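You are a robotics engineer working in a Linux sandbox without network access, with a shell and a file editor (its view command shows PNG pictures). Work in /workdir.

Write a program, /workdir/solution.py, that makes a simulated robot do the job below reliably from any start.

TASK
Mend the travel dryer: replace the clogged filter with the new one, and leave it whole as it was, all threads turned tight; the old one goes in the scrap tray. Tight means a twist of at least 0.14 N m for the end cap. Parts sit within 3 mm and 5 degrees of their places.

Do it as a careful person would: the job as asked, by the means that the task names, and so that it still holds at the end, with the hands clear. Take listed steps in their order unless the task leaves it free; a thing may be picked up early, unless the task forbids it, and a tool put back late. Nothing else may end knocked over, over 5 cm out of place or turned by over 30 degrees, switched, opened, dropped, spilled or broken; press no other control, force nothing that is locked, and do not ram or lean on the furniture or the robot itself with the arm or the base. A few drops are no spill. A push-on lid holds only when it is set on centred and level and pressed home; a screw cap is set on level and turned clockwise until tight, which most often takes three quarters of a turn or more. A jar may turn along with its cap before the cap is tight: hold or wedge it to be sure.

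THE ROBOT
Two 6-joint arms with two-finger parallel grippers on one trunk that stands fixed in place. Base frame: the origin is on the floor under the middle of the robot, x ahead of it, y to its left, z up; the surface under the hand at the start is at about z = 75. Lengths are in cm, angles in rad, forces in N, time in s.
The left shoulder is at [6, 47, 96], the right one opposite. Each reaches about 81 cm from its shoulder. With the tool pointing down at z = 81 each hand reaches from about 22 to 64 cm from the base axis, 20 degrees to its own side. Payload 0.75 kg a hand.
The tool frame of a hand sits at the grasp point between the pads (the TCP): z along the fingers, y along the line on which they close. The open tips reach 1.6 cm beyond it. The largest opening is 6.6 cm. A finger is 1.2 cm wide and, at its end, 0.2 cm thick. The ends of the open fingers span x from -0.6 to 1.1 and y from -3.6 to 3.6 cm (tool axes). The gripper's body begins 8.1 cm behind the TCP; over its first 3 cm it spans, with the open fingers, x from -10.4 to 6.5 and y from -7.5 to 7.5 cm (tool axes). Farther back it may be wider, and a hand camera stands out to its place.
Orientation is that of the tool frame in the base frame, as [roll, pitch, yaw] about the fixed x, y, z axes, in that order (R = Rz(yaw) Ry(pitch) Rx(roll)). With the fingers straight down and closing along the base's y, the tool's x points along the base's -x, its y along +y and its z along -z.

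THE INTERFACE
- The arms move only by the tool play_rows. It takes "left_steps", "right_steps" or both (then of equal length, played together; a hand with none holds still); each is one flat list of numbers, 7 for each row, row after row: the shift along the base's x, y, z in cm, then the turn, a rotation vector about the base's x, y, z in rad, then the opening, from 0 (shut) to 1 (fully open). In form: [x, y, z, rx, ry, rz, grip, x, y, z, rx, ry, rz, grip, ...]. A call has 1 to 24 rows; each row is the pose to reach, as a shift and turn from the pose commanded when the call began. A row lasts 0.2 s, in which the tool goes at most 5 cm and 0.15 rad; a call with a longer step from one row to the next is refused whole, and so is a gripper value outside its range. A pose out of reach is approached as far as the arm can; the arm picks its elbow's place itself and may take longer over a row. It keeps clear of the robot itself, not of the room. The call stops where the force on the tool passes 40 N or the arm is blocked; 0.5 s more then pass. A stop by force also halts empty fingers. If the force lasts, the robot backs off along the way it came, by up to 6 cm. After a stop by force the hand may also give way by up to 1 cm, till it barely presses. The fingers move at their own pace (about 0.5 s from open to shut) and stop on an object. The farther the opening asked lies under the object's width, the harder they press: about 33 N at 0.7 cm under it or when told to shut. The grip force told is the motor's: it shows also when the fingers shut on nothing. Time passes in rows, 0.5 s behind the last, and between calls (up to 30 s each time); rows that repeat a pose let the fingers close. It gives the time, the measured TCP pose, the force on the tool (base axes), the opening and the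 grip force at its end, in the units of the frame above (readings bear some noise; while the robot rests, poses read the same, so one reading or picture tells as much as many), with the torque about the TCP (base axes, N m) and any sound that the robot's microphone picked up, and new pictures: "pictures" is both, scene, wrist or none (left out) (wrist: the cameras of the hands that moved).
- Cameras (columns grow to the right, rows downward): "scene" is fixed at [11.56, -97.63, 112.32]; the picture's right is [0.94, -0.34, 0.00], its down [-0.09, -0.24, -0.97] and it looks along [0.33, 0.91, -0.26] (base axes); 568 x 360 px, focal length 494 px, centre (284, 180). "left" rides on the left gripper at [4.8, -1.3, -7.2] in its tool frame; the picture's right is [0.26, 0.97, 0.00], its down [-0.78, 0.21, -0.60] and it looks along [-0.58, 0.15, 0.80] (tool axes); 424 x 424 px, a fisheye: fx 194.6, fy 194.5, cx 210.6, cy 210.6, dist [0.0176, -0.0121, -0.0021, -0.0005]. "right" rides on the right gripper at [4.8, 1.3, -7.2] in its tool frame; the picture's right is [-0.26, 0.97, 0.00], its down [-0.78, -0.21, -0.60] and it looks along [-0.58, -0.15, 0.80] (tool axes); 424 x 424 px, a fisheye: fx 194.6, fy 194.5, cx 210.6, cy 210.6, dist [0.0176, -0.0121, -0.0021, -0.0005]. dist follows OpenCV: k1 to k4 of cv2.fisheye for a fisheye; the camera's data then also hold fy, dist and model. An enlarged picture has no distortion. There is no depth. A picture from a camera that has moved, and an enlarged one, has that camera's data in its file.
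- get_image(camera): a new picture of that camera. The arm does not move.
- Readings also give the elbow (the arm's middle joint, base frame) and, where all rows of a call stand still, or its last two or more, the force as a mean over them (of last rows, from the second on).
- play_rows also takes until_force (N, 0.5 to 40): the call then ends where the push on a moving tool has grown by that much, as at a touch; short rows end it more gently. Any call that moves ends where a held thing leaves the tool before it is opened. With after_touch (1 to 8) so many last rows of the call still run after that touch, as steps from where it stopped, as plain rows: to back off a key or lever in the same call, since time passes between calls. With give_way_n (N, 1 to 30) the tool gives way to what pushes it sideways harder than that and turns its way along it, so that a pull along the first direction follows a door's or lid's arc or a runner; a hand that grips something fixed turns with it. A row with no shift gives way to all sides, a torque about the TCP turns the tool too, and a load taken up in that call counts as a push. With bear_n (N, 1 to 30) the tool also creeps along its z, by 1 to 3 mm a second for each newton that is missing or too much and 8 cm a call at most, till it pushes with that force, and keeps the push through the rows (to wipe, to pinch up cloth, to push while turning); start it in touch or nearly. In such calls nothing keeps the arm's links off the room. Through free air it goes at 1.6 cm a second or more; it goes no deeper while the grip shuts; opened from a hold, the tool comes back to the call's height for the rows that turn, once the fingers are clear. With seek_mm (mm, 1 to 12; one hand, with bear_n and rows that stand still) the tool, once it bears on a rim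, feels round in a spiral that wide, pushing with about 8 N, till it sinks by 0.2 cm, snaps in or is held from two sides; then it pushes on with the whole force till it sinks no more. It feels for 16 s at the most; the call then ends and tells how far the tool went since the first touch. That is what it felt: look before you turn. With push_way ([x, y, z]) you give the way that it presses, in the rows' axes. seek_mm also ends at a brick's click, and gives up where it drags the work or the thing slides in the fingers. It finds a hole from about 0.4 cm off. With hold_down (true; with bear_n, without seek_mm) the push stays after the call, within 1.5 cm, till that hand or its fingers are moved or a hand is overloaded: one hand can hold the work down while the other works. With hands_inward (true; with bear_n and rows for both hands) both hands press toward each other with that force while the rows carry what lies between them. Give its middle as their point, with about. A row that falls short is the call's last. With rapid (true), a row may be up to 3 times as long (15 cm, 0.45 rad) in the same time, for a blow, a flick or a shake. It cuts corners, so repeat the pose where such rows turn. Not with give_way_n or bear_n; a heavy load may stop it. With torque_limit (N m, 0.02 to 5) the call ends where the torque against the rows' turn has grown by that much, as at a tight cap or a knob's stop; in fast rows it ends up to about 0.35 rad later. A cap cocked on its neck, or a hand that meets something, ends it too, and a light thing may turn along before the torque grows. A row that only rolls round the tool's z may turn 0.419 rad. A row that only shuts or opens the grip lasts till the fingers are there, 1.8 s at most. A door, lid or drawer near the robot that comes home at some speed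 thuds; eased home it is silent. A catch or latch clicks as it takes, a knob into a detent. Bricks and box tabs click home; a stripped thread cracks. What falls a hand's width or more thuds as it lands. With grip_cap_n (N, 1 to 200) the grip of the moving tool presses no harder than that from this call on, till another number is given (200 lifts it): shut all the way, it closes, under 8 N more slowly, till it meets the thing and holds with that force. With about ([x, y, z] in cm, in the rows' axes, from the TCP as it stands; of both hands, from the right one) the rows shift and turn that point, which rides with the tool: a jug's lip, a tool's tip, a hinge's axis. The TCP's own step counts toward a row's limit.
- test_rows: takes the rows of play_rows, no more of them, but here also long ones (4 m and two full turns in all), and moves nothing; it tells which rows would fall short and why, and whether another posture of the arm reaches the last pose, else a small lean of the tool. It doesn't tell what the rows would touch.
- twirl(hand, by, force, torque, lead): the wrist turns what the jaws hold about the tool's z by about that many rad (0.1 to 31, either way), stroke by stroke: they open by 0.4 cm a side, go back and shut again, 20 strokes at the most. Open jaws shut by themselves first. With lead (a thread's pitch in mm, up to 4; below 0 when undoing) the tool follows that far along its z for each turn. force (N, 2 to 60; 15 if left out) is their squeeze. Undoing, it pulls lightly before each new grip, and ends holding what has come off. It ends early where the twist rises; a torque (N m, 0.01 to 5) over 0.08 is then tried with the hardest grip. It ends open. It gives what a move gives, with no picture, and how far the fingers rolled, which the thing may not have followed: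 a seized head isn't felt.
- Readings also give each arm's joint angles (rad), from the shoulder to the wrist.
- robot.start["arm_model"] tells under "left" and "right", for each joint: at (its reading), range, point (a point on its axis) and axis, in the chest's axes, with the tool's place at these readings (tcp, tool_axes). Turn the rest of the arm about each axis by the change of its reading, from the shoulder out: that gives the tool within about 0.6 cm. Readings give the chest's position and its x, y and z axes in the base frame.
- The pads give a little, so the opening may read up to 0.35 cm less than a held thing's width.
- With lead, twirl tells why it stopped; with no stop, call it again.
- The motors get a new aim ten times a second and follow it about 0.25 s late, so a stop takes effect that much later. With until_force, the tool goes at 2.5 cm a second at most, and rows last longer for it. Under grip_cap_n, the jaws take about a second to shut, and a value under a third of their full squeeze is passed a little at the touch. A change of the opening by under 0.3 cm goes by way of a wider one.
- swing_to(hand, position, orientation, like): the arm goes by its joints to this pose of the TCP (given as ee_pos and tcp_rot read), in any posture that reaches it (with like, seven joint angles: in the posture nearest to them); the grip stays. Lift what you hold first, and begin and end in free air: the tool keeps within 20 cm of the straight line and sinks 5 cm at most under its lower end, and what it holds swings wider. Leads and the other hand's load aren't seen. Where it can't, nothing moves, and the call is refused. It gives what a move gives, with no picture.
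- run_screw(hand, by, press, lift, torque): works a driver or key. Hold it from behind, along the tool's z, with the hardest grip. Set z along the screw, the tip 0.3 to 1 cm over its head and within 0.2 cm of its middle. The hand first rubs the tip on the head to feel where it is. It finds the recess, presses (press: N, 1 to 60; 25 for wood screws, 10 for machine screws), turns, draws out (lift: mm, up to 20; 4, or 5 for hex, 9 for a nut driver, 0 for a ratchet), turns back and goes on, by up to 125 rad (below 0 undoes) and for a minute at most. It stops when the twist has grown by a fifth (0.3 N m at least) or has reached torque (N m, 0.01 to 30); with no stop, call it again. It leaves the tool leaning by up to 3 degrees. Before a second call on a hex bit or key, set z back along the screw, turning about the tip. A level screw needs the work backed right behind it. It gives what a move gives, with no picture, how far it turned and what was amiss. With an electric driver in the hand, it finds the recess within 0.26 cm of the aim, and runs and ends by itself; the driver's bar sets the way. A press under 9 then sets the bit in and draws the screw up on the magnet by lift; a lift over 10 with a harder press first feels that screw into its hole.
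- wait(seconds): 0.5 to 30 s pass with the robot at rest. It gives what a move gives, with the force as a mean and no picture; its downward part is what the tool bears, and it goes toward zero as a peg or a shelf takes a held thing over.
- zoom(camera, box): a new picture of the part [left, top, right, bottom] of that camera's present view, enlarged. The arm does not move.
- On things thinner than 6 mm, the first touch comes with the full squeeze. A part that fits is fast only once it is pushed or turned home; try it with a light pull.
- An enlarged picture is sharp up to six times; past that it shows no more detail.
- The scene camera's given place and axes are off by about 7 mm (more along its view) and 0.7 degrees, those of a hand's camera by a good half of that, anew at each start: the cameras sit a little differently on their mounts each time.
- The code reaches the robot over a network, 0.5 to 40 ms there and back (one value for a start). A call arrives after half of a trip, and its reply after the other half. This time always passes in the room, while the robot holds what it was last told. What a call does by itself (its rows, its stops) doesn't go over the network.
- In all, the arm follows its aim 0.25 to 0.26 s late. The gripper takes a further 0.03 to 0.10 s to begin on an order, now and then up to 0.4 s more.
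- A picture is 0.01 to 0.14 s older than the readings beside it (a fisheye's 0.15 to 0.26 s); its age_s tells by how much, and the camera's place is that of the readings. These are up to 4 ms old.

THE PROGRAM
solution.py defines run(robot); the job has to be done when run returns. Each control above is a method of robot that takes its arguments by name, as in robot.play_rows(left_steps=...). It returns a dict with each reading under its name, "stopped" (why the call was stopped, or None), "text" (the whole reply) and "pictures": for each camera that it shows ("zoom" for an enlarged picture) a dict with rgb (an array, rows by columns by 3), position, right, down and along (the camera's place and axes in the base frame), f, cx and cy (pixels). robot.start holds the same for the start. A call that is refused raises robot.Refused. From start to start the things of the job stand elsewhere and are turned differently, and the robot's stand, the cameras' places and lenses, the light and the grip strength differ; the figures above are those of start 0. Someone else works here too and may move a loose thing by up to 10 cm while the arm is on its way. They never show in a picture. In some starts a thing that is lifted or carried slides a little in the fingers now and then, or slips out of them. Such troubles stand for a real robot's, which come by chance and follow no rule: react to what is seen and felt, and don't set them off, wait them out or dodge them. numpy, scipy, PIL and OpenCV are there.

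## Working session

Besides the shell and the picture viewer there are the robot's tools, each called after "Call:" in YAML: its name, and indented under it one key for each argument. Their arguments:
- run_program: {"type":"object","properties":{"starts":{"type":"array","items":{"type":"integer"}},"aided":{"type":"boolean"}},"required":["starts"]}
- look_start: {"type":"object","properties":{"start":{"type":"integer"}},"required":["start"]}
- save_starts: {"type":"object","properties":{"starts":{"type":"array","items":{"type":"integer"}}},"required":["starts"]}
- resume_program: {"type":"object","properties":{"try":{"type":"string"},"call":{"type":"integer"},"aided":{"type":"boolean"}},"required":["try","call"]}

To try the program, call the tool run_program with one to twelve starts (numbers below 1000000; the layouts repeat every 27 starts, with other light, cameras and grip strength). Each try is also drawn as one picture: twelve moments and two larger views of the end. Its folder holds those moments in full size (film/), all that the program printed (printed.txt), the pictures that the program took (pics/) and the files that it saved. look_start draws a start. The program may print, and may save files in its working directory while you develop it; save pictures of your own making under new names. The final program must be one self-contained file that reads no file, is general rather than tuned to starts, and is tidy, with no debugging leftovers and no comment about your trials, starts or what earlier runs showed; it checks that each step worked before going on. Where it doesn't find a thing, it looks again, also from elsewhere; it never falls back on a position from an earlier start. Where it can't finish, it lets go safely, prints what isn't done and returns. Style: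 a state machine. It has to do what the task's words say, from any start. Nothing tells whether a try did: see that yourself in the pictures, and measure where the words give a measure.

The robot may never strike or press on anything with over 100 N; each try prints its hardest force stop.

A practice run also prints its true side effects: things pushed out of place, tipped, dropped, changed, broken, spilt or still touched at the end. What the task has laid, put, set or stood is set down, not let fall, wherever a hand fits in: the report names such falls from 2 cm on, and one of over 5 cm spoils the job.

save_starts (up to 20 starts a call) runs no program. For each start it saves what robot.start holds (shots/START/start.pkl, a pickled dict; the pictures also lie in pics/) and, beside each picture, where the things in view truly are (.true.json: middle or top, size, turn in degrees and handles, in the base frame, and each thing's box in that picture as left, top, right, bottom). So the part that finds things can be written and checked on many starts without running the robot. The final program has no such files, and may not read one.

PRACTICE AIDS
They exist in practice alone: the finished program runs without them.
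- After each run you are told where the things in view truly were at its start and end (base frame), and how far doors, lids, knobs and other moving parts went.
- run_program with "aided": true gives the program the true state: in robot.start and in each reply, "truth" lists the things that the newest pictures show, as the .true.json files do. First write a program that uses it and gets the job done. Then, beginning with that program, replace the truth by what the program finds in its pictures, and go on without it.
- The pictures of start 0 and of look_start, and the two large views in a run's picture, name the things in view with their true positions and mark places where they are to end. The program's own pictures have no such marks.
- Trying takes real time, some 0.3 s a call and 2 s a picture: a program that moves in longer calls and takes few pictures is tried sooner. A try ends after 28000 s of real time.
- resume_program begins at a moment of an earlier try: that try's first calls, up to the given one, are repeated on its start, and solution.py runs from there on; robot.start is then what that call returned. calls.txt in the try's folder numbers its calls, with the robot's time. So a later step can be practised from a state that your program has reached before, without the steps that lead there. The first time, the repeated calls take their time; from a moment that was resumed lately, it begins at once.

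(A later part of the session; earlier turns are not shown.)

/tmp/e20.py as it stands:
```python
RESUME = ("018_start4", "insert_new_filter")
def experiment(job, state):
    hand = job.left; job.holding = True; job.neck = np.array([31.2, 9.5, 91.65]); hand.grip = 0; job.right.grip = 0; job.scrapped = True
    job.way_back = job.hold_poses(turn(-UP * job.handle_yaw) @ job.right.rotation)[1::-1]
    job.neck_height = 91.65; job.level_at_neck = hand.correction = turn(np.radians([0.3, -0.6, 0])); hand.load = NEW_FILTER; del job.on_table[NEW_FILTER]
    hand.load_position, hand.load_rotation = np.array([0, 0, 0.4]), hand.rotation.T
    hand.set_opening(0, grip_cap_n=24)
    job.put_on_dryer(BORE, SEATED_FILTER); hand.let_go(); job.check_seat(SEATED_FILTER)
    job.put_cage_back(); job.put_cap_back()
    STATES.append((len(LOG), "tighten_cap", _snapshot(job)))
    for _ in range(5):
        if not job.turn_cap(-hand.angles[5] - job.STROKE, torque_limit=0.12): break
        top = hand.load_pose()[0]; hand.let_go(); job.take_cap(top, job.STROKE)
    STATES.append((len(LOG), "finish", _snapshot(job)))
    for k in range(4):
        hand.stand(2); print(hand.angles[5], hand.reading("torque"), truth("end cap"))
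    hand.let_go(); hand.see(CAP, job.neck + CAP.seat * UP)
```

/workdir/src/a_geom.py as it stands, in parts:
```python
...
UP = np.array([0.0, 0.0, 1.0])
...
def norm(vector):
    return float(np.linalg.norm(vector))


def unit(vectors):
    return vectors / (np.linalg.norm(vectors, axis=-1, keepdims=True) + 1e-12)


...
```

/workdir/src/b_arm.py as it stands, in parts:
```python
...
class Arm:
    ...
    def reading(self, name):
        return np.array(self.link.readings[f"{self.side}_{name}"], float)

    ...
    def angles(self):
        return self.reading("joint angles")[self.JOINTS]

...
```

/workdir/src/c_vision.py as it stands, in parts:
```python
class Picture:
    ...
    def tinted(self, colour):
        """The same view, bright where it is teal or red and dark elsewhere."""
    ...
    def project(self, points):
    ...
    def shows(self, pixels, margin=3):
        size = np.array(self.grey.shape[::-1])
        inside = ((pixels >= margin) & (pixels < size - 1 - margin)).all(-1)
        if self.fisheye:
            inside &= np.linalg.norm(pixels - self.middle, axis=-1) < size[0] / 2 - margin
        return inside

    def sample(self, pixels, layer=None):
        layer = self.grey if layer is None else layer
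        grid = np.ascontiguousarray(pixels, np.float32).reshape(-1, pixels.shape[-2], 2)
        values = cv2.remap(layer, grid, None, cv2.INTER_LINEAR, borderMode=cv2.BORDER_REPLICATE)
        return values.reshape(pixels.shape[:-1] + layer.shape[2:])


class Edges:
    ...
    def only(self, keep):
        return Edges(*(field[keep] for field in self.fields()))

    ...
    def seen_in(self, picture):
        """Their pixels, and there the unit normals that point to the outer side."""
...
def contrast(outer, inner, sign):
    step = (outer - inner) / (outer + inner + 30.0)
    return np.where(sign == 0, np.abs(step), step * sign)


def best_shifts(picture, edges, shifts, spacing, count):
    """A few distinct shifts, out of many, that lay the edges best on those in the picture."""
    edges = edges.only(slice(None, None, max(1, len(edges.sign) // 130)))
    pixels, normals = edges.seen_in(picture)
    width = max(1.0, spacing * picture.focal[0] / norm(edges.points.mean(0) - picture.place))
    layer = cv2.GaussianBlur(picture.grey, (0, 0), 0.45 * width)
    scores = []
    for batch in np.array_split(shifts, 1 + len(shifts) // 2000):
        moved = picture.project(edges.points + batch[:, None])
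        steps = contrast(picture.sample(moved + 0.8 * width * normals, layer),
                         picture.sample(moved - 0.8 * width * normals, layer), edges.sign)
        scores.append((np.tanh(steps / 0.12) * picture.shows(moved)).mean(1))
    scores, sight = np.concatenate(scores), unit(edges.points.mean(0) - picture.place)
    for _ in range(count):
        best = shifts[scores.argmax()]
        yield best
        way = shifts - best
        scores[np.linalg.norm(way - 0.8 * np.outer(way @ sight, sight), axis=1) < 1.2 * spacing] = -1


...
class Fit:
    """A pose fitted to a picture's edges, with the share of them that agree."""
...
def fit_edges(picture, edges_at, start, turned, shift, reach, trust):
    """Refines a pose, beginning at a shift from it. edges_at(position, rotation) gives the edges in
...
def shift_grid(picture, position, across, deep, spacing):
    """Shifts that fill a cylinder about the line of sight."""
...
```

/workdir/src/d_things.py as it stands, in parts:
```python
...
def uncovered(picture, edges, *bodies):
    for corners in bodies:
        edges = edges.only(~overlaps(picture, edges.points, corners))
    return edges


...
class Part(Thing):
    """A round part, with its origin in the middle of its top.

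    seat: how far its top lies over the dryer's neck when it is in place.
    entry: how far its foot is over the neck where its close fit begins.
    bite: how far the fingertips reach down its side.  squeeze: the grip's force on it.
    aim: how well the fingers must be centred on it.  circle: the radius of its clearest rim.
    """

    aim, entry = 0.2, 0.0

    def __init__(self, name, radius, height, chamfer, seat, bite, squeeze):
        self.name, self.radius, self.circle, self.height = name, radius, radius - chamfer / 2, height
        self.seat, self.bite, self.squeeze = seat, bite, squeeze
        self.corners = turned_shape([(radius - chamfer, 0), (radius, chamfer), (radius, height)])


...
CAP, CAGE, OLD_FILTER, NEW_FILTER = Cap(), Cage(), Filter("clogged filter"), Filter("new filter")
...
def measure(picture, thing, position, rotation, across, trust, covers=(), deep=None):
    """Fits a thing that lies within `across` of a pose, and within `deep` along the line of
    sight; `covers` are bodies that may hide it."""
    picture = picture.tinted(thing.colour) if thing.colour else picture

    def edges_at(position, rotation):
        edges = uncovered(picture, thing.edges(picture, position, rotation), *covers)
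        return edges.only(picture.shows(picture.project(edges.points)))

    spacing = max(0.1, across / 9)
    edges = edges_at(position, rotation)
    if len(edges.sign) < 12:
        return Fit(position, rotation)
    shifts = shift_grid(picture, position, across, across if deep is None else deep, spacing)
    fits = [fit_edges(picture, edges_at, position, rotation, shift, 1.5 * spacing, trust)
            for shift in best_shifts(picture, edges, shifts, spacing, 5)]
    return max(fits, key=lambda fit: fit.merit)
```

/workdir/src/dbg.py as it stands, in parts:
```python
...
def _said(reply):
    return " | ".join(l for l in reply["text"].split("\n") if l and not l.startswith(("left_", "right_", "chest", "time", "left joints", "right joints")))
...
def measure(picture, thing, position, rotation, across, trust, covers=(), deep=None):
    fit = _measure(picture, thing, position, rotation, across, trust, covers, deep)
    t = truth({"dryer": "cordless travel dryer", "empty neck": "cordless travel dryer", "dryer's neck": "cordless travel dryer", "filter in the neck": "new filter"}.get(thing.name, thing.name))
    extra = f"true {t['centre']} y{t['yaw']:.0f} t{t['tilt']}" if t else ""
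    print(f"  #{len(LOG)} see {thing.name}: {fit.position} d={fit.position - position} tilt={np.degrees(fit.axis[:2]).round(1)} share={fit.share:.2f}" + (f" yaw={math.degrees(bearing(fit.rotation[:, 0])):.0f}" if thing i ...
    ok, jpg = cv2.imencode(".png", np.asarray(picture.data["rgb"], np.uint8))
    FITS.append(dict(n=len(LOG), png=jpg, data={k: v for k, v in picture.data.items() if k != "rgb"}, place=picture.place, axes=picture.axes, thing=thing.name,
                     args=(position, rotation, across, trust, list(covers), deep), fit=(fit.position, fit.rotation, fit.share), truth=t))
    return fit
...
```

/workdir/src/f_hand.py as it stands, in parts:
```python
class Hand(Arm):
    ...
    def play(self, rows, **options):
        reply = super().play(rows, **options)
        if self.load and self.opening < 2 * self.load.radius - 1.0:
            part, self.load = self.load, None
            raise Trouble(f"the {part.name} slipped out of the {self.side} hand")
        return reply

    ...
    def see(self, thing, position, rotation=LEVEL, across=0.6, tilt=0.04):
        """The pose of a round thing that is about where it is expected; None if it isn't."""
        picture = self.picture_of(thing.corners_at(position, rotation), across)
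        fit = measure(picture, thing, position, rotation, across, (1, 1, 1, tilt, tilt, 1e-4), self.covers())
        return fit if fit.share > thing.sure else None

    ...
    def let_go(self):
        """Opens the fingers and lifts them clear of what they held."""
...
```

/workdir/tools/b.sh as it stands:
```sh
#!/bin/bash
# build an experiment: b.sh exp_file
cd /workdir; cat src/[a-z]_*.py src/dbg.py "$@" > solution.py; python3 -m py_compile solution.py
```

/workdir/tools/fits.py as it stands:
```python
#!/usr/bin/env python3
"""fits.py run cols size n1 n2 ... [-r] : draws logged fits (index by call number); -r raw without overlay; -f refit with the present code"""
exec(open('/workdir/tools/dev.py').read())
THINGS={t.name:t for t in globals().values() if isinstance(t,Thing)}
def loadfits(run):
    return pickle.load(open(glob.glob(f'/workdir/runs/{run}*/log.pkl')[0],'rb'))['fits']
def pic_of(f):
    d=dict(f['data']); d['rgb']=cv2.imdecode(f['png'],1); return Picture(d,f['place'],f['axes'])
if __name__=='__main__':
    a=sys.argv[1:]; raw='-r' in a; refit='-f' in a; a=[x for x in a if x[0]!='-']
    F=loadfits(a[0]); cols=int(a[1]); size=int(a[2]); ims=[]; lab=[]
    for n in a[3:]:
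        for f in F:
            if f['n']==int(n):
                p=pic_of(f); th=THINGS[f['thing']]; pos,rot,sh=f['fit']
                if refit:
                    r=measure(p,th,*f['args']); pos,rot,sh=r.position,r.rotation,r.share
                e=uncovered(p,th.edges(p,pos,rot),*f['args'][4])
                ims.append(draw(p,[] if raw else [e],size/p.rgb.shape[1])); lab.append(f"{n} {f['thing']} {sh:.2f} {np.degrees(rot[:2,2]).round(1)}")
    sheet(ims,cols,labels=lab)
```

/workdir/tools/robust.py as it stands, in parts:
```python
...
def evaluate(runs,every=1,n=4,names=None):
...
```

```bash
cd /workdir; cat > /tmp/t2.py <<'E'
import sys; sys.argv=['x']
exec(open('/workdir/tools/robust.py').read())
def mk(sat,minsp,count,more):
    def best_shifts(picture, edges, shifts, spacing, count):
        edges = edges.only(slice(None, None, max(1, len(edges.sign) // 130)))
        pixels, normals = edges.seen_in(picture)
        width = max(1.0, spacing * picture.focal[0] / norm(edges.points.mean(0) - picture.place))
        layer = cv2.GaussianBlur(picture.grey, (0, 0), 0.45 * width)
        scores = []
        for batch in np.array_split(shifts, 1 + len(shifts) // 2000):
            moved = picture.project(edges.points + batch[:, None])
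            steps = contrast(picture.sample(moved + 0.8 * width * normals, layer),
                             picture.sample(moved - 0.8 * width * normals, layer), edges.sign)
            scores.append((np.tanh(steps / sat) * picture.shows(moved)).mean(1))
        scores, sight = np.concatenate(scores), unit(edges.points.mean(0) - picture.place)
        for _ in range(count):
            best = shifts[scores.argmax()]
            yield best
            way = shifts - best
            scores[np.linalg.norm(way - 0.8 * np.outer(way @ sight, sight), axis=1) < 1.2 * spacing] = -1
    def measure(picture, thing, position, rotation, across, trust, covers=(), deep=None):
        picture = picture.tinted(thing.colour) if thing.colour else picture
        def edges_at(position, rotation):
            edges = uncovered(picture, thing.edges(picture, position, rotation), *covers)
            return edges.only(picture.shows(picture.project(edges.points)))
        spacing = max(minsp, across / 9)
        edges = edges_at(position, rotation)
        if len(edges.sign) < 12:
            return Fit(position, rotation)
        shifts = shift_grid(picture, position, across, across if deep is None else deep, spacing)
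        fits=[]
        for shift in best_shifts(picture, edges, shifts, spacing, more):
            fits.append(fit_edges(picture, edges_at, position, rotation, shift, max(0.15,1.5 * spacing), trust))
            best=max(fits, key=lambda fit: fit.merit)
            if len(fits)>=count and best.share>0.7: break
        return best
    return measure
for args in [(0.12,0.1,3,16),(0.04,0.1,3,16),(0.04,0.06,3,16),(0.02,0.06,3,16)]:
    measure=mk(*args); print(args); evaluate(['018','019','020'],1,4,['cage','filter in'])
E
time python3 /tmp/t2.py
```

```text
(0.12, 0.1, 3, 16)
{'mesh cage': (68, 7, 0.45), 'filter in the neck': (28, 3, 0.44)}
[('018', 141, 1, 0.77), ('018', 222, 2, 0.65), ('018', 238, 2, 0.42), ('018', 257, 3, 0.59), ('018', 257, 0, 0.36), ('018', 257, 2, 0.55)]
(0.04, 0.1, 3, 16)
{'mesh cage': (68, 9, 0.46), 'filter in the neck': (28, 6, 0.49)}
[('018', 121, 1, 0.9), ('018', 141, 3, 0.77), ('018', 222, 3, 0.78), ('018', 238, 3, 0.42), ('018', 257, 2, 0.55), ('018', 257, 1, 0.36), ('018', 257, 2, 0.49)]
(0.04, 0.06, 3, 16)
{'mesh cage': (68, 4, 0.55), 'filter in the neck': (28, 2, 0.52)}
[('018', 222, 2, 0.76), ('018', 238, 2, 0.42), ('018', 257, 0, 0.56), ('018', 257, 0, 0.36), ('018', 257, 2, 0.53)]
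(0.02, 0.06, 3, 16)
{'mesh cage': (68, 7, 0.56), 'filter in the neck': (28, 1, 0.51)}
[('018', 117, 1, 0.82), ('018', 121, 1, 0.9), ('018', 222, 1, 0.77), ('018', 238, 3, 0.37), ('018', 257, 0, 0.56), ('018', 257, 0, 0.36), ('018', 257, 2, 0.53)]
real	3m15.808s
user	3m11.754s
sys	0m4.662s
```

```bash
cd /workdir; python3 - <<'E'
import re
s=open('src/c_vision.py').read()
s=s.replace('np.tanh(steps / 0.12)','np.tanh(steps / 0.05)')
open('src/c_vision.py','w').write(s)
s=open('src/d_things.py').read()
old=s[s.index('    spacing = max(0.1, across / 9)'):]
new='''    spacing = max(0.06, across / 9)
    edges, best = edges_at(position, rotation), Fit(position, rotation)
    if len(edges.sign) < 12:
        return best
    shifts = shift_grid(picture, position, across, across if deep is None else deep, spacing)
    for tried, shift in enumerate(best_shifts(picture, edges, shifts, spacing, 16)):
        fit = fit_edges(picture, edges_at, position, rotation, shift, max(0.15, 1.5 * spacing), trust)
        best = max(best, fit, key=lambda fit: fit.merit)
        if tried >= 3 and best.share > 0.75:
            break
    return best


'''
s=s.replace(old,new)
open('src/d_things.py','w').write(s)
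E
python3 tools/fits.py 018 3 560 117 121 238 257 -f
```

```text
(no output)
```

View /tmp/m.png

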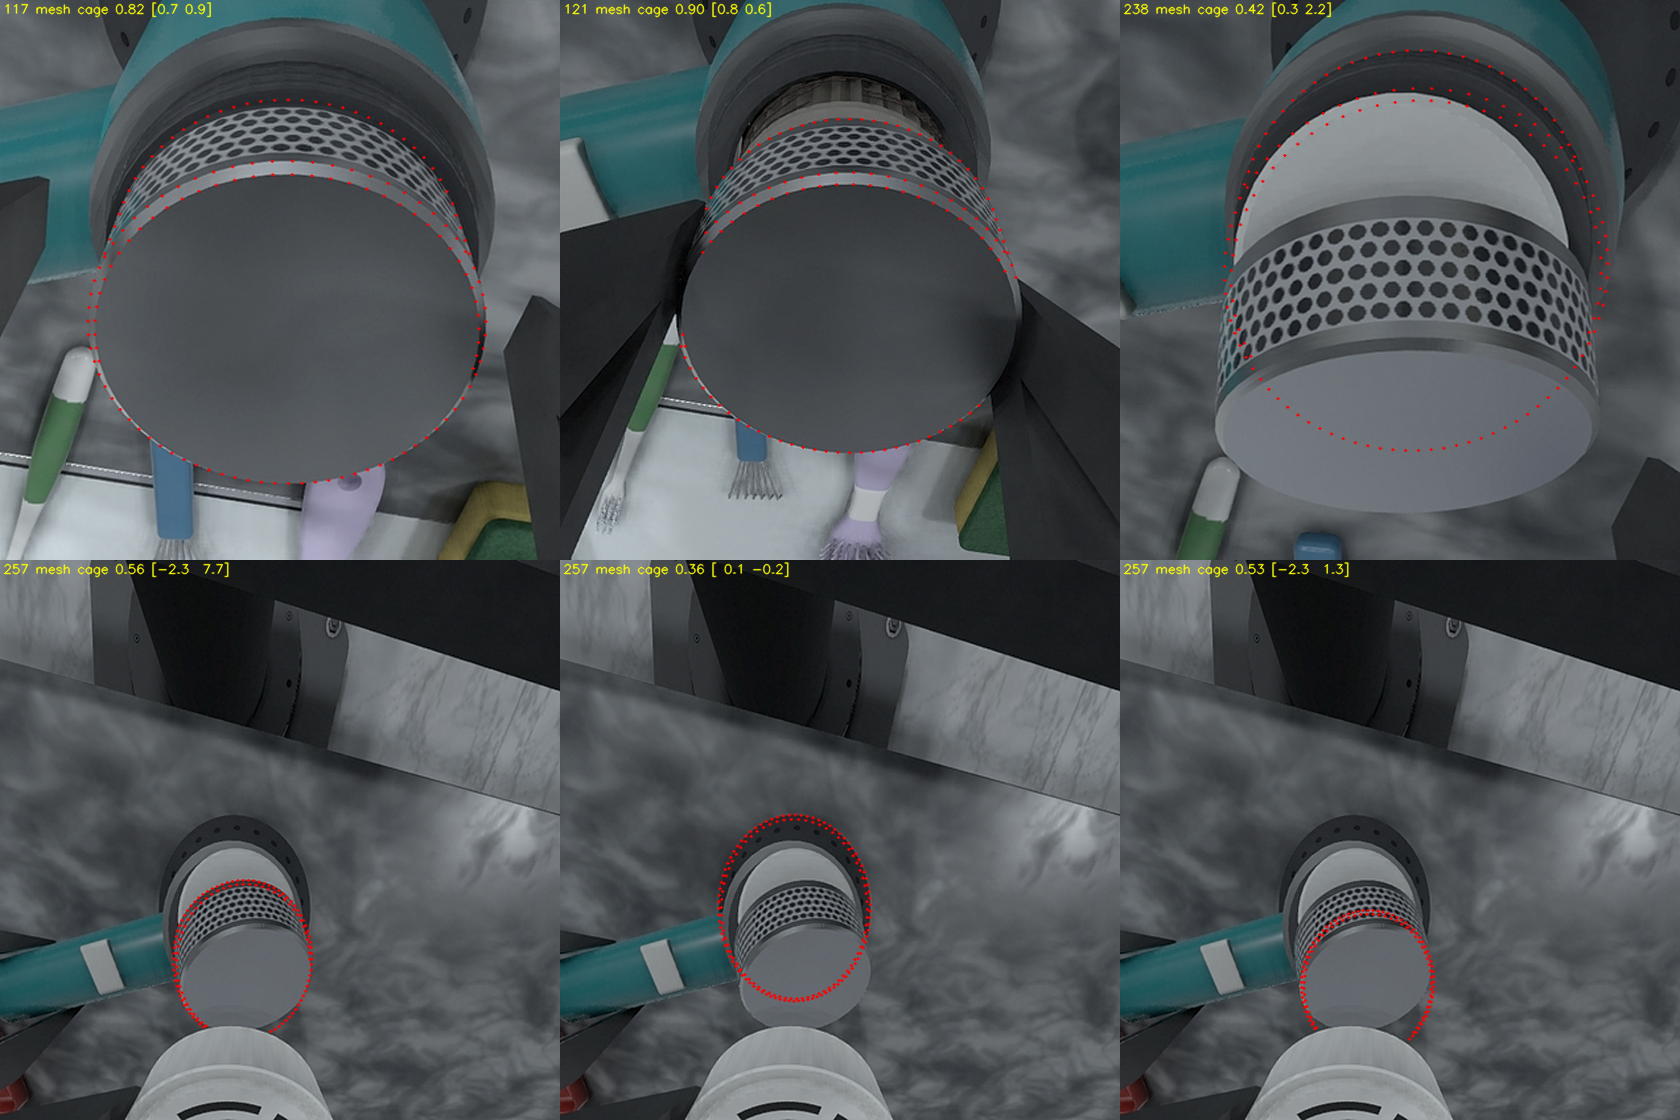

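```bash
cd /workdir; sed -i 's/    aim, entry = 0.2, 0.0/    aim, entry, sure = 0.2, 0.0, 0.6/' src/d_things.py; tools/b.sh /tmp/e20.py
```

```text
(no output)
```

Call:
resume_program:
  try: "018_start4"
  call: 186
  aided: true

```text
start 4: the program ran to its end; ended at 493 s after 110 calls; force stops 0; side effects: hd body is still touched; picture: runs/021_start4/film.png
truly, at the start (base frame, cm): cordless travel dryer middle [33.2, 4.5, 83.4], turned -66.0 degrees; new filter middle [37.3, 31.8, 76.5], turned 52.0 degrees; end cap middle [31.6, 8.1, 92.5], turned -66.0 degrees; scrap tray top [47.2, -17.0, 75.4], turned -77.0 degrees; scrap tray middle [47.2, -17.0, 76.4], turned -77.0 degrees; sponge middle [55.0, 25.0, 76.6]; brush-cleaning rake middle [55.1, 8.0, 75.7], turned 10.0 degrees; old toothbrush middle [56.0, 1.5, 75.8], turned -10.0 degrees; lilac hairbrush middle [60.6, 16.0, 76.4], turned 3.0 degrees
truly, at the end (base frame, cm): cordless travel dryer middle [32.1, 6.2, 83.5], turned -66.0 degrees; new filter middle [30.7, 9.8, 92.0], turned 54.0 degrees; mesh cage middle [30.7, 9.9, 92.8], turned -68.0 degrees; end cap middle [30.7, 9.8, 92.6], turned 85.0 degrees; old toothbrush middle [56.0, 1.5, 75.8], turned -10.0 degrees; scrap tray middle [47.2, -17.0, 76.4], turned -77.0 degrees; brush-cleaning rake middle [55.1, 8.0, 75.7], turned 10.0 degrees; lilac hairbrush middle [60.6, 16.0, 76.4], turned 3.0 degrees; sponge middle [55.0, 25.0, 76.6]; dryer leaflet middle [71.5, -23.5, 88.3], turned -90.0 degrees; plastic cup middle [70.5, 25.0, 80.0], turned -90.0 degrees
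truly, parts that move: hair dryer switch slides from 0 (shut) to 24 (open) mm: -0 at the start, -0 to -0 on the way, -0 at the end; spray bottle trigger turns from 0 (shut) to 20 (open) degrees: -0 at the start, -0 to -0 on the way, -0 at the end; top left table drawer slides from 0 (shut) to 344 (open) mm: 0 at the start, 0 to 0 on the way, 0 at the end; middle left table drawer slides from 0 (shut) to 344 (open) mm: 0 at the start, 0 to 0 on the way, 0 at the end
#85 see end cap: [30.95  9.77 94.43] d=[-0.05 -0.01 -0.02] tilt=[-0.2  0.1] share=0.82 true [31.0, 9.5, 92.9] y-133 t0
    #86 t=440 l {'grip_cap_n': 200} p=[30.92  9.87 93.69] F=[-1.2, 2.2, -0.2] T=[-0.04, -0.13, 0.06] w=5.7 gf=24.9 j6=2.864 
    #87 t=444 l {'torque_limit': 0.12} p=[30.74  9.87 93.72] F=[-6.0, 6.6, 0.7] T=[-0.26, -0.41, 0.09] w=5.7 gf=25.4 j6=1.415 
    #88 t=449 l {'torque_limit': 0.12} p=[30.73  9.8  93.64] F=[-5.3, 5.9, 0.2] T=[0.26, -0.27, 0.07] w=5.7 gf=25.5 j6=-0.007 
    #89 t=453 l {'torque_limit': 0.12} p=[30.82  9.7  93.63] F=[-2.6, 1.4, 0.4] T=[0.13, 0.02, 0.09] w=5.7 gf=24.9 j6=-1.431 
    #90 t=459 l {'torque_limit': 0.12} p=[31.    9.89 93.55] F=[-1.7, -0.1, 5.0] T=[0.61, -0.23, -0.01] w=5.7 gf=24.8 j6=-2.866 
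take_cap #92 t=463
  #95 see end cap: [30.93  9.84 94.21] d=[-0.16  0.02 -0.07] tilt=[0.8 0.3] share=0.90 true [30.9, 9.6, 92.7] y-100 t1
  #97 see end cap: [30.91  9.88 94.2 ] d=[-0.05  0.03 -0.01] tilt=[0.3 0.2] share=0.90 true [30.9, 9.6, 92.7] y-100 t1
  #99 see end cap: [30.89  9.85 94.22] d=[-0.01 -0.03  0.02] tilt=[0.1 0.1] share=0.90 true [30.9, 9.6, 92.7] y-100 t1
    #100 t=475 l {'grip_cap_n': 200} p=[30.89  9.86 93.43] F=[-2.8, 1.6, -0.1] T=[-0.07, 0.08, 0.09] w=5.8 gf=24.9 j6=2.866 
    #101 t=480 l {'torque_limit': 0.12} p=[30.72  9.96 93.42] F=[-5.6, 6.9, -0.2] T=[-0.16, -0.22, 0.12] w=5.8 gf=25.0 j6=1.414 
    #102 t=484 l {'torque_limit': 0.12} p=[30.82  9.84 93.35] F=[-6.2, 6.4, -0.4] T=[-0.07, -0.05, 0.14] w=5.8 gf=24.9 j6=-0.003 
    #103 t=486 l {'torque_limit': 0.12} p=[30.82  9.78 93.32] F=[1.9, -1.7, 0.2] T=[0.03, 0.21, -0.26] w=5.79 gf=24.8 j6=-0.218 stopped in row 3 (left hand): the torque grew by the amount asked; the commanded pose is now the measured one
-0.216 [ 0.05  0.09 -0.18] {'name': 'end cap', 'centre': [30.7, 9.8, 92.6], 'size': [5.9, 5.9, 3.4], 'yaw': 85.0, 'tilt': 1, 'foot_top_z': [90.8, 94.4]}
-0.216 [ 0.04  0.06 -0.19] {'name': 'end cap', 'centre': [30.7, 9.8, 92.6], 'size': [5.9, 5.9, 3.4], 'yaw': 85.0, 'tilt': 1, 'foot_top_z': [90.8, 94.4]}
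-0.216 [ 0.04 -0.01 -0.16] {'name': 'end cap', 'centre': [30.7, 9.8, 92.6], 'size': [5.9, 5.9, 3.4], 'yaw': 85.0, 'tilt': 1, 'foot_top_z': [90.8, 94.4]}
-0.216 [ 0.01  0.04 -0.19] {'name': 'end cap', 'centre': [30.7, 9.8, 92.6], 'size': [5.9, 5.9, 3.4], 'yaw': 85.0, 'tilt': 1, 'foot_top_z': [90.8, 94.4]}
  #110 see end cap: [30.81  9.81 94.08] d=[-0.09  0.12  0.03] tilt=[ 0.3 -0.2] share=0.90 true [30.7, 9.8, 92.6] y85 t1
cpu 21 calls 110
```

```bash
cd /workdir; sed -n 14,125p runs/021*/printed.txt | grep -v "load True" | cut -c1-170
```

```text
    off [-0.09 -0.08  0.49] [ 0.3 -0.2] F [ 4.6 -7.4  0.9]
  #11 see new filter: [30.9   9.71 95.11] d=[ 0.  0. -0.] tilt=[-0.   0.4] share=0.85 true [30.8, 9.6, 93.8] y55 t1
  #11 see dryer's neck: [30.88  9.65 91.65] d=[-0.01  0.   -0.  ] tilt=[0. 0.] share=1.00 true [32.4, 6.0, 83.4] y-66 t0
    off [0.02 0.03 0.46] [-0.   0.4] F [ 4.8 -7.7  0.2]
  #13 see filter in the neck: [30.88  9.66 94.16] d=[ 0.  0. -0.] tilt=[-0.1  0.3] share=0.83 true [30.7, 9.6, 92.8] y54 t1
  #13 see dryer's neck: [30.93  9.63 91.65] d=[ 0.05 -0.03  0.  ] tilt=[0. 0.] share=1.00 true [32.4, 6.0, 83.4] y-66 t0
    off [-0.04  0.02 -0.49] [-0.1  0.3] F [ 0.8 -1.5  0.7]
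    #14 t=328 l {'bear_n': 5, 'push_way': [0, 0, -1]} p=[31.03  9.63 93.6 ] F=[-1.3, 2.4, 5.5] T=[0.07, 0.0, 0.02] w=4.03 gf=24.8 j6=0.941 
  #17 see filter in the neck: [30.92  9.59 93.23] d=[-0.01 -0.04 -0.02] tilt=[ 0.3 -0.3] share=0.84 true [30.8, 9.5, 91.9] y54 t0
put_cage_back #17 t=331
  #22 see mesh cage: [27.82 31.95 76.7 ] d=[ 0.04  0.02 -0.03] tilt=[ 0.5 -0.3] share=0.80 true [27.7, 31.9, 75.9] y-80 t0
    lean left [-0.  -1.1  0. ] [27.87 31.91 76.71]
  #24 see mesh cage: [27.85 31.92 76.74] d=[-0.03  0.01  0.03] tilt=[-0.6  0. ] share=0.82 true [27.7, 31.9, 75.9] y-80 t0
  #26 see mesh cage: [27.8  31.88 76.72] d=[-0.04 -0.05 -0.02] tilt=[-0.2  0. ] share=0.84 true [27.7, 31.9, 75.9] y-80 t0
  #28 see mesh cage: [27.79 31.91 76.75] d=[-0.    0.03  0.03] tilt=[-0.1 -0.1] share=0.83 true [27.7, 31.9, 75.9] y-80 t0
    #29 t=347 l {'grip_cap_n': 24} p=[27.84 31.88 76.98] F=[1.2, -0.2, 0.4] T=[0.07, 0.1, -0.02] w=4.68 gf=25.0 j6=0.387 
put_on_dryer #30 t=349 filter in the neck mesh cage
hold #30 t=349
  #33 see filter in the neck: [30.97  9.24 93.31] d=[0.05 0.03 0.06] tilt=[3.1 2.3] share=0.78 true [30.8, 9.5, 91.9] y54 t0
  #34 see mesh cage: [35.5   9.59 98.76] d=[ 0.02 -0.    0.02] tilt=[ 0.2 -1. ] share=0.82 true [35.4, 9.5, 98.0] y-68 t1
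  #36 see mesh cage: [31.1   9.16 96.08] d=[-0.  0.  0.] tilt=[-0.4 -0.4] share=0.90 true [30.9, 9.1, 95.3] y-68 t0
  #36 see dryer's neck: [30.88  9.64 91.65] d=[-0.09  0.4  -0.  ] tilt=[-0.  0.] share=1.00 true [32.4, 6.0, 83.4] y-66 t0
    off [ 0.23 -0.46  2.53] [-0.4 -0.4] F [ 4.6 -8.   0.1]
  #38 see mesh cage: [30.82  9.58 95.63] d=[ 0. -0. -0.] tilt=[-0.   0.2] share=0.89 true [30.6, 9.5, 94.8] y-68 t0
  #38 see dryer's neck: [30.91  9.68 91.65] d=[0.02 0.04 0.  ] tilt=[0. 0.] share=1.00 true [32.4, 6.0, 83.4] y-66 t0
    off [-0.08 -0.11  2.08] [-0.   0.2] F [ 3.  -3.9  0.4]
  #40 see mesh cage: [30.79  9.76 95.56] d=[-0.   -0.    0.01] tilt=[-0.1 -0.1] share=0.88 true [30.7, 9.7, 94.8] y-68 t0
  #40 see dryer's neck: [30.83  9.75 91.65] d=[-0.07  0.07  0.  ] tilt=[0. 0.] share=1.00 true [32.4, 6.0, 83.4] y-66 t0
    off [-0.04  0.01  2.01] [-0.1 -0.1] F [ 0.2 -1.  -1.6]
  #42 see mesh cage: [30.93  9.74 94.68] d=[-0. -0.  0.] tilt=[-0.3  0.6] share=0.89 true [30.8, 9.6, 93.9] y-69 t1
  #42 see dryer's neck: [30.91  9.66 91.65] d=[ 0.07 -0.09 -0.  ] tilt=[-0. -0.] share=1.00 true [32.4, 6.0, 83.4] y-66 t0
    off [0.03 0.06 1.13] [-0.3  0.6] F [ 1.5 -2.   1.3]
    #43 t=369 l {'bear_n': 5, 'push_way': [0, 0, -1]} p=[31.06  9.68 93.67] F=[2.0, -3.1, 8.1] T=[0.13, 0.04, 0.02] w=4.68 gf=25.0 j6=0.962 
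  #46 see mesh cage: [31.02  9.64 93.5 ] d=[ 0.11 -0.02 -0.05] tilt=[ 0.3 -0.3] share=0.87 true [30.9, 9.6, 92.7] y-68 t0
put_cap_back #46 t=372
  #50 see end cap: [32.13 23.44 78.14] d=[ 0.24  0.   -0.06] tilt=[-0.1 -0. ] share=0.91 true [31.9, 23.4, 76.7] y79 t0
    lean left [ 0.3 -0.5 -0. ] [32.12 23.43 78.14]
  #52 see end cap: [32.12 23.48 78.19] d=[0.   0.05 0.05] tilt=[-0.1 -0.1] share=0.90 true [31.9, 23.4, 76.7] y79 t0
  #54 see end cap: [32.05 23.51 78.21] d=[-0.06  0.03  0.02] tilt=[ 0.  -0.1] share=0.90 true [31.9, 23.4, 76.7] y79 t0
  #56 see end cap: [32.08 23.48 78.2 ] d=[ 0.03 -0.03 -0.01] tilt=[ 0. -0.] share=0.90 true [31.9, 23.4, 76.7] y79 t0
    #57 t=387 l {'grip_cap_n': 200} p=[32.22 23.31 77.6 ] F=[2.5, -3.4, 1.1] T=[0.09, 0.04, 0.06] w=5.78 gf=24.7 j6=0.62 
put_on_dryer #58 t=389 mesh cage end cap
hold #58 t=389
  #61 see mesh cage: [31.07  9.15 94.09] d=[-0.01 -0.09  0.54] tilt=[6.5 2.2] share=0.72 true [30.9, 9.6, 92.7] y-68 t0
  #62 see end cap: [ 35.6    9.6  101.39] d=[ 0.08 -0.    0.06] tilt=[-0.2 -0.4] share=0.90 true [35.5, 9.5, 99.9] y85 t0
  #64 see end cap: [31.1   9.15 98.01] d=[ 0. -0.  0.] tilt=[-0.4 -0.3] share=0.90 true [30.9, 9.1, 96.5] y85 t0
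  #64 see dryer's neck: [30.87  9.64 91.65] d=[-0.19  0.49  0.  ] tilt=[0. 0.] share=1.00 true [32.4, 6.0, 83.4] y-66 t0
    off [ 0.25 -0.48  2.96] [-0.4 -0.3] F [ 2.7 -4.2  0.3]
  #66 see end cap: [30.92  9.63 98.06] d=[-0. -0.  0.] tilt=[-0.1  0.2] share=0.90 true [30.7, 9.6, 96.5] y85 t0
  #66 see dryer's neck: [30.91  9.65 91.65] d=[0.04 0.   0.  ] tilt=[-0.  0.] share=1.00 true [32.4, 6.0, 83.4] y-66 t0
    off [ 0.02 -0.03  3.01] [-0.1  0.2] F [ 4.4 -6.8  0. ]
  #68 see end cap: [30.78  9.86 95.84] d=[-0. -0. -0.] tilt=[0.2 0.1] share=0.90 true [30.6, 9.7, 94.3] y85 t0
  #68 see dryer's neck: [30.93  9.67 91.65] d=[0.02 0.03 0.  ] tilt=[0. 0.] share=1.00 true [32.4, 6.0, 83.4] y-66 t0
    off [-0.17  0.18  0.79] [0.2 0.1] F [-1.7  2.5 -0.5]
  #70 see end cap: [30.95  9.62 95.37] d=[0. 0. 0.] tilt=[-0.1  0.1] share=0.90 true [30.8, 9.5, 93.9] y85 t0
  #70 see dryer's neck: [30.89  9.67 91.65] d=[-0.04 -0.01 -0.  ] tilt=[-0.  0.] share=1.00 true [32.4, 6.0, 83.4] y-66 t0
    off [ 0.07 -0.05  0.32] [-0.1  0.1] F [-1.1  2.  -0.4]
  #72 see end cap: [30.94  9.69 94.6 ] d=[ 0.01 -0.01 -0.01] tilt=[-0.  -0.1] share=0.90 true [30.7, 9.6, 93.1] y85 t0
  #72 see dryer's neck: [30.9   9.69 91.65] d=[ 0.01  0.02 -0.  ] tilt=[-0.  0.] share=1.00 true [32.3, 6.0, 83.4] y-66 t0
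    off [ 0.04 -0.   -0.45] [-0.  -0.1] F [-2.3  3.2  0.8]
    #73 t=411 l {'bear_n': 5, 'push_way': [0, 0, -1]} p=[31.03  9.66 93.93] F=[-2.5, 4.0, 5.2] T=[0.03, -0.02, -0.03] w=5.8 gf=24.6 j6=0.972 
    #74 t=417 l {'torque_limit': 0.12} p=[30.87  9.44 93.84] F=[-3.3, 3.8, 1.3] T=[-0.12, -0.34, 0.1] w=5.8 gf=25.3 j6=-0.314 
    #75 t=420 l {'torque_limit': 0.12} p=[30.61  9.58 93.81] F=[-3.2, -0.6, 5.2] T=[0.39, 0.16, 0.12] w=5.8 gf=24.9 j6=-1.585 
    #76 t=424 l {'torque_limit': 0.12} p=[30.91  9.8  93.7 ] F=[-3.4, 3.0, 4.8] T=[0.5, -0.17, 0.02] w=5.8 gf=25.1 j6=-2.866 
take_cap #78 t=427
  #81 see end cap: [30.93  9.81 94.37] d=[-0.05  0.05  0.01] tilt=[-0.2  0.1] share=0.83 true [31.0, 9.6, 92.9] y-133 t0
  #83 see end cap: [31.    9.78 94.45] d=[ 0.07 -0.04  0.08] tilt=[-0.2  0. ] share=0.83 true [31.0, 9.5, 92.9] y-133 t0
  #85 see end cap: [30.95  9.77 94.43] d=[-0.05 -0.01 -0.02] tilt=[-0.2  0.1] share=0.82 true [31.0, 9.5, 92.9] y-133 t0
    #86 t=440 l {'grip_cap_n': 200} p=[30.92  9.87 93.69] F=[-1.2, 2.2, -0.2] T=[-0.04, -0.13, 0.06] w=5.7 gf=24.9 j6=2.864 
    #87 t=444 l {'torque_limit': 0.12} p=[30.74  9.87 93.72] F=[-6.0, 6.6, 0.7] T=[-0.26, -0.41, 0.09] w=5.7 gf=25.4 j6=1.415 
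    #88 t=449 l {'torque_limit': 0.12} p=[30.73  9.8  93.64] F=[-5.3, 5.9, 0.2] T=[0.26, -0.27, 0.07] w=5.7 gf=25.5 j6=-0.007 
    #89 t=453 l {'torque_limit': 0.12} p=[30.82  9.7  93.63] F=[-2.6, 1.4, 0.4] T=[0.13, 0.02, 0.09] w=5.7 gf=24.9 j6=-1.431 
    #90 t=459 l {'torque_limit': 0.12} p=[31.    9.89 93.55] F=[-1.7, -0.1, 5.0] T=[0.61, -0.23, -0.01] w=5.7 gf=24.8 j6=-2.866 
take_cap #92 t=463
  #95 see end cap: [30.93  9.84 94.21] d=[-0.16  0.02 -0.07] tilt=[0.8 0.3] share=0.90 true [30.9, 9.6, 92.7] y-100 t1
  #97 see end cap: [30.91  9.88 94.2 ] d=[-0.05  0.03 -0.01] tilt=[0.3 0.2] share=0.90 true [30.9, 9.6, 92.7] y-100 t1
  #99 see end cap: [30.89  9.85 94.22] d=[-0.01 -0.03  0.02] tilt=[0.1 0.1] share=0.90 true [30.9, 9.6, 92.7] y-100 t1
    #100 t=475 l {'grip_cap_n': 200} p=[30.89  9.86 93.43] F=[-2.8, 1.6, -0.1] T=[-0.07, 0.08, 0.09] w=5.8 gf=24.9 j6=2.866 
    #101 t=480 l {'torque_limit': 0.12} p=[30.72  9.96 93.42] F=[-5.6, 6.9, -0.2] T=[-0.16, -0.22, 0.12] w=5.8 gf=25.0 j6=1.414 
    #102 t=484 l {'torque_limit': 0.12} p=[30.82  9.84 93.35] F=[-6.2, 6.4, -0.4] T=[-0.07, -0.05, 0.14] w=5.8 gf=24.9 j6=-0.003 
    #103 t=486 l {'torque_limit': 0.12} p=[30.82  9.78 93.32] F=[1.9, -1.7, 0.2] T=[0.03, 0.21, -0.26] w=5.79 gf=24.8 j6=-0.218 stopped in row 3 (left hand): the torque g
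-0.216 [ 0.05  0.09 -0.18] {'name': 'end cap', 'centre': [30.7, 9.8, 92.6], 'size': [5.9, 5.9, 3.4], 'yaw': 85.0, 'tilt': 1, 'foot_top_z': [90.8, 94.4]}
-0.216 [ 0.04  0.06 -0.19] {'name': 'end cap', 'centre': [30.7, 9.8, 92.6], 'size': [5.9, 5.9, 3.4], 'yaw': 85.0, 'tilt': 1, 'foot_top_z': [90.8, 94.4]}
-0.216 [ 0.04 -0.01 -0.16] {'name': 'end cap', 'centre': [30.7, 9.8, 92.6], 'size': [5.9, 5.9, 3.4], 'yaw': 85.0, 'tilt': 1, 'foot_top_z': [90.8, 94.4]}
-0.216 [ 0.01  0.04 -0.19] {'name': 'end cap', 'centre': [30.7, 9.8, 92.6], 'size': [5.9, 5.9, 3.4], 'yaw': 85.0, 'tilt': 1, 'foot_top_z': [90.8, 94.4]}
  #110 see end cap: [30.81  9.81 94.08] d=[-0.09  0.12  0.03] tilt=[ 0.3 -0.2] share=0.90 true [30.7, 9.8, 92.6] y85 t1
cpu 21 calls 110
```

View /workdir/runs/021_start4/film.png

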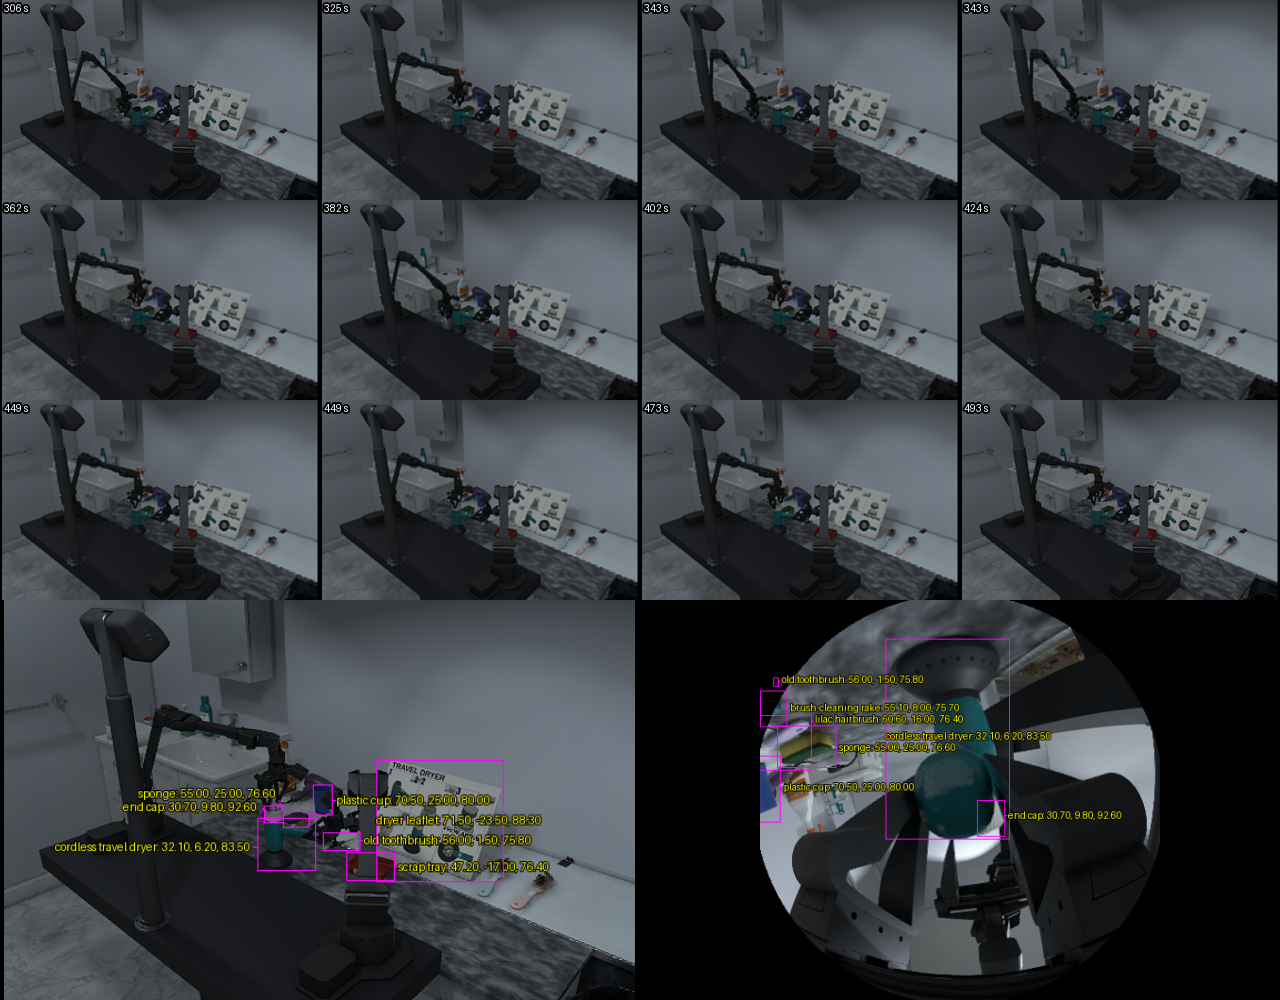

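```bash
cd /workdir; sed -n '283,292p' runs/021*/calls.txt | cut -c1-200; cat > /tmp/e21.py <<'E'
RESUME = ("021_start4", "finish")
def experiment(job, state):
    hand = job.left
    start = hand.angles[5]
    # commanded pose stays as it is; each call adds a step
    for k in range(44):
        step = -0.04
        out = hand.play([np.r_[0, 0, 0, 0, 0, step]] * 3)
        print(k, round(step * (k + 1), 2), round(hand.angles[5] - start, 3), hand.reading("torque"), hand.reading("force"), job.right.reading("force"), _said(out)[:150])
        if hand.reading("torque")[2] > 1.3 or "crack" in out["text"]: break
    hand.let_go(); hand.see(CAP, job.neck + CAP.seat * UP)
E
tools/b.sh /tmp/e21.py
```

```text
283 471.5 s zoom
284 473.4 s play_rows
285 473.5 s zoom
286 475.2 s play_rows
287 479.6 s play_rows
288 484.4 s play_rows
289 485.9 s play_rows
290 486.8 s play_rows
291 487.8 s play_rows
292 488.7 s play_rows
```

Call:
resume_program:
  try: "021_start4"
  call: 289
  aided: true

```text
start 4: the program ran to its end; ended at 515 s after 20 calls; force stops 0; side effects: hd body is still touched; hd cap is still touched; picture: runs/022_start4/film.png
truly, at the start (base frame, cm): cordless travel dryer middle [33.2, 4.5, 83.4], turned -66.0 degrees; new filter middle [37.3, 31.8, 76.5], turned 52.0 degrees; end cap middle [31.6, 8.1, 92.5], turned -66.0 degrees; scrap tray top [47.2, -17.0, 75.4], turned -77.0 degrees; scrap tray middle [47.2, -17.0, 76.4], turned -77.0 degrees; sponge middle [55.0, 25.0, 76.6]; brush-cleaning rake middle [55.1, 8.0, 75.7], turned 10.0 degrees; old toothbrush middle [56.0, 1.5, 75.8], turned -10.0 degrees; lilac hairbrush middle [60.6, 16.0, 76.4], turned 3.0 degrees
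truly, at the end (base frame, cm): cordless travel dryer middle [32.4, 5.9, 83.4], turned -65.0 degrees; new filter middle [30.8, 9.2, 92.0], turned 55.0 degrees; mesh cage middle [30.9, 9.2, 92.9], turned -67.0 degrees; end cap middle [30.8, 9.2, 92.6], turned 86.0 degrees; old toothbrush middle [56.0, 1.5, 75.8], turned -10.0 degrees; scrap tray middle [47.2, -17.0, 76.4], turned -77.0 degrees; brush-cleaning rake middle [55.1, 8.0, 75.7], turned 10.0 degrees; sponge middle [55.0, 25.0, 76.6]; lilac hairbrush middle [60.6, 16.0, 76.4], turned 3.0 degrees; dryer leaflet middle [71.5, -23.5, 88.3], turned -90.0 degrees; plastic cup middle [70.5, 25.0, 80.0], turned -90.0 degrees
truly, parts that move: hair dryer switch slides from 0 (shut) to 24 (open) mm: -0 at the start, -0 to -0 on the way, -0 at the end; spray bottle trigger turns from 0 (shut) to 20 (open) degrees: -0 at the start, -0 to -0 on the way, -0 at the end
0 -0.04 -0.008 [ 0.24 -0.19  0.54] [-0.2 -2.5  1.3] [ 0.1 -0.7 -0.2] 
1 -0.08 -0.047 [ 0.1  -0.14  0.82] [-0.4 -0.5  0.3] [-1.4  0.6 -0.2] 
2 -0.12 -0.08 [-0.02 -0.08  0.95] [-1.5  1.9  0.5] [-1.2 -1.1 -0.4] 
3 -0.16 -0.124 [ 0.29 -0.07  0.92] [-0.6  1.9  0.9] [-0.9 -0.1 -0.8] 
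4 -0.2 -0.164 [ 0.16 -0.17  0.76] [-0.7  1.3  0.5] [-1.  -1.  -0.3] 
5 -0.24 -0.206 [ 0.06 -0.16  0.76] [-1.4  1.7 -0.1] [-1.  -1.   0.1] 
6 -0.28 -0.253 [-0.05 -0.09  0.52] [-3.7  5.8  0. ] [-0.2 -0.7  0.5] 
7 -0.32 -0.291 [ 0.04 -0.13  0.55] [-0.9  4.  -0.5] [-1.  -0.9  0.2] 
8 -0.36 -0.33 [-0.01 -0.17  0.5 ] [-3.8  5.  -0.5] [-1.4 -2.9 -0.4] 
9 -0.4 -0.361 [-0.03 -0.23  0.73] [-3.9  8.7 -1.1] [-1.6 -1.6  0.7] 
10 -0.44 -0.41 [ 0.08 -0.26  0.6 ] [-3.2  9.  -0.2] [-1.3 -2.  -0.4] 
11 -0.48 -0.443 [ 0.26 -0.06  0.62] [-1.8  6.3 -0.5] [-1.5 -2.8 -0.1] 
12 -0.52 -0.474 [ 0.23 -0.05  0.83] [-1.7  6.9 -0.2] [-1.2 -2.8  0.6] 
13 -0.56 -0.535 [-0.03 -0.37  0.45] [-3.9 10.   0.3] [-0.5 -2.3  0.3] 
14 -0.6 -0.572 [ 0.21 -0.1   0.37] [-2.3  7.  -0.3] [-0.3 -3.   1. ] 
15 -0.64 -0.609 [-0.06 -0.29  0.51] [-3.9 10.5  0.4] [-0.4 -2.5  0.4] 
16 -0.68 -0.652 [-0.13 -0.4   0.39] [-4.2 10.7 -0.8] [-0.4 -2.9  0.4] 
17 -0.72 -0.691 [ 0.2  -0.07  0.48] [1.3 5.3 0.8] [-0.9 -3.  -0.5] 
18 -0.76 -0.74 [0.19 0.1  0.09] [0.5 6.1 2.6] [-0.9 -4.   0. ] 
Traceback (most recent call last):
  File "solution.py", line 1435, in run
    experiment(job, state)
    ~~~~~~~~~~^^^^^^^^^^^^
  File "solution.py", line 1452, in experiment
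    out = hand.play([np.r_[0, 0, 0, 0, 0, step]] * 3)
  File "solution.py", line 775, in play
    raise Trouble(f"the {part.name} slipped out of the {self.side} hand")
<run_path>.Trouble: the end cap slipped out of the left hand

cpu 2 calls 20
```

```bash
cd /workdir; python3 - <<'E'
import pickle,collections
d=pickle.load(open('runs/021_start4/log.pkl','rb'))
T=collections.defaultdict(lambda:[0,0,0]); prev=None
for c,dt,t in d['real']:
    if prev is not None: T[c][0]+=1; T[c][1]+=dt; T[c][2]+=t-prev
    prev=t
print(dict(T))
E
cat tools/layouts.py; nproc; uptime
```

```text
{'play_rows': [73, 343.43051314353943, 184.5], 'zoom': [36, 37.483508348464966, 0.0]}
import json,glob,numpy as np,pickle
def layout(s):
    T={}
    for f in glob.glob(f'/workdir/shots/{s}/pics/*.true.json'):
        for t in json.load(open(f))['things']:
            if 'centre' in t: T[t['name']]=t
    return T
if __name__=='__main__':
  for s in range(27):
    T=layout(s); g=lambda n:np.array(T[n]['centre'][:2]) if n in T else np.array([np.nan]*2)
    c,f,t=g('end cap'),g('new filter'),g('scrap tray'); y=T['cordless travel dryer']['yaw']
    u=np.array([np.cos(np.radians(y)),np.sin(np.radians(y))]); v=np.array([-u[1],u[0]])
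    print(s,'cap',c,'yaw',y,'filt',f,'d %.1f'%np.linalg.norm(f-c),'(u,v) %.0f %.0f'%((f-c)@u,(f-c)@v),'tray',t,T.get('scrap tray',{}).get('yaw'),'d %.1f'%np.linalg.norm(t-c),'(u,v) %.0f %.0f'%((t-c)@u,(t-c)@v), 'brush',g('old toothbrush'),'sponge',g('sponge'))
2
 21:55:26 up  2:47,  0 users,  load average: 0.02, 0.05, 0.14
```

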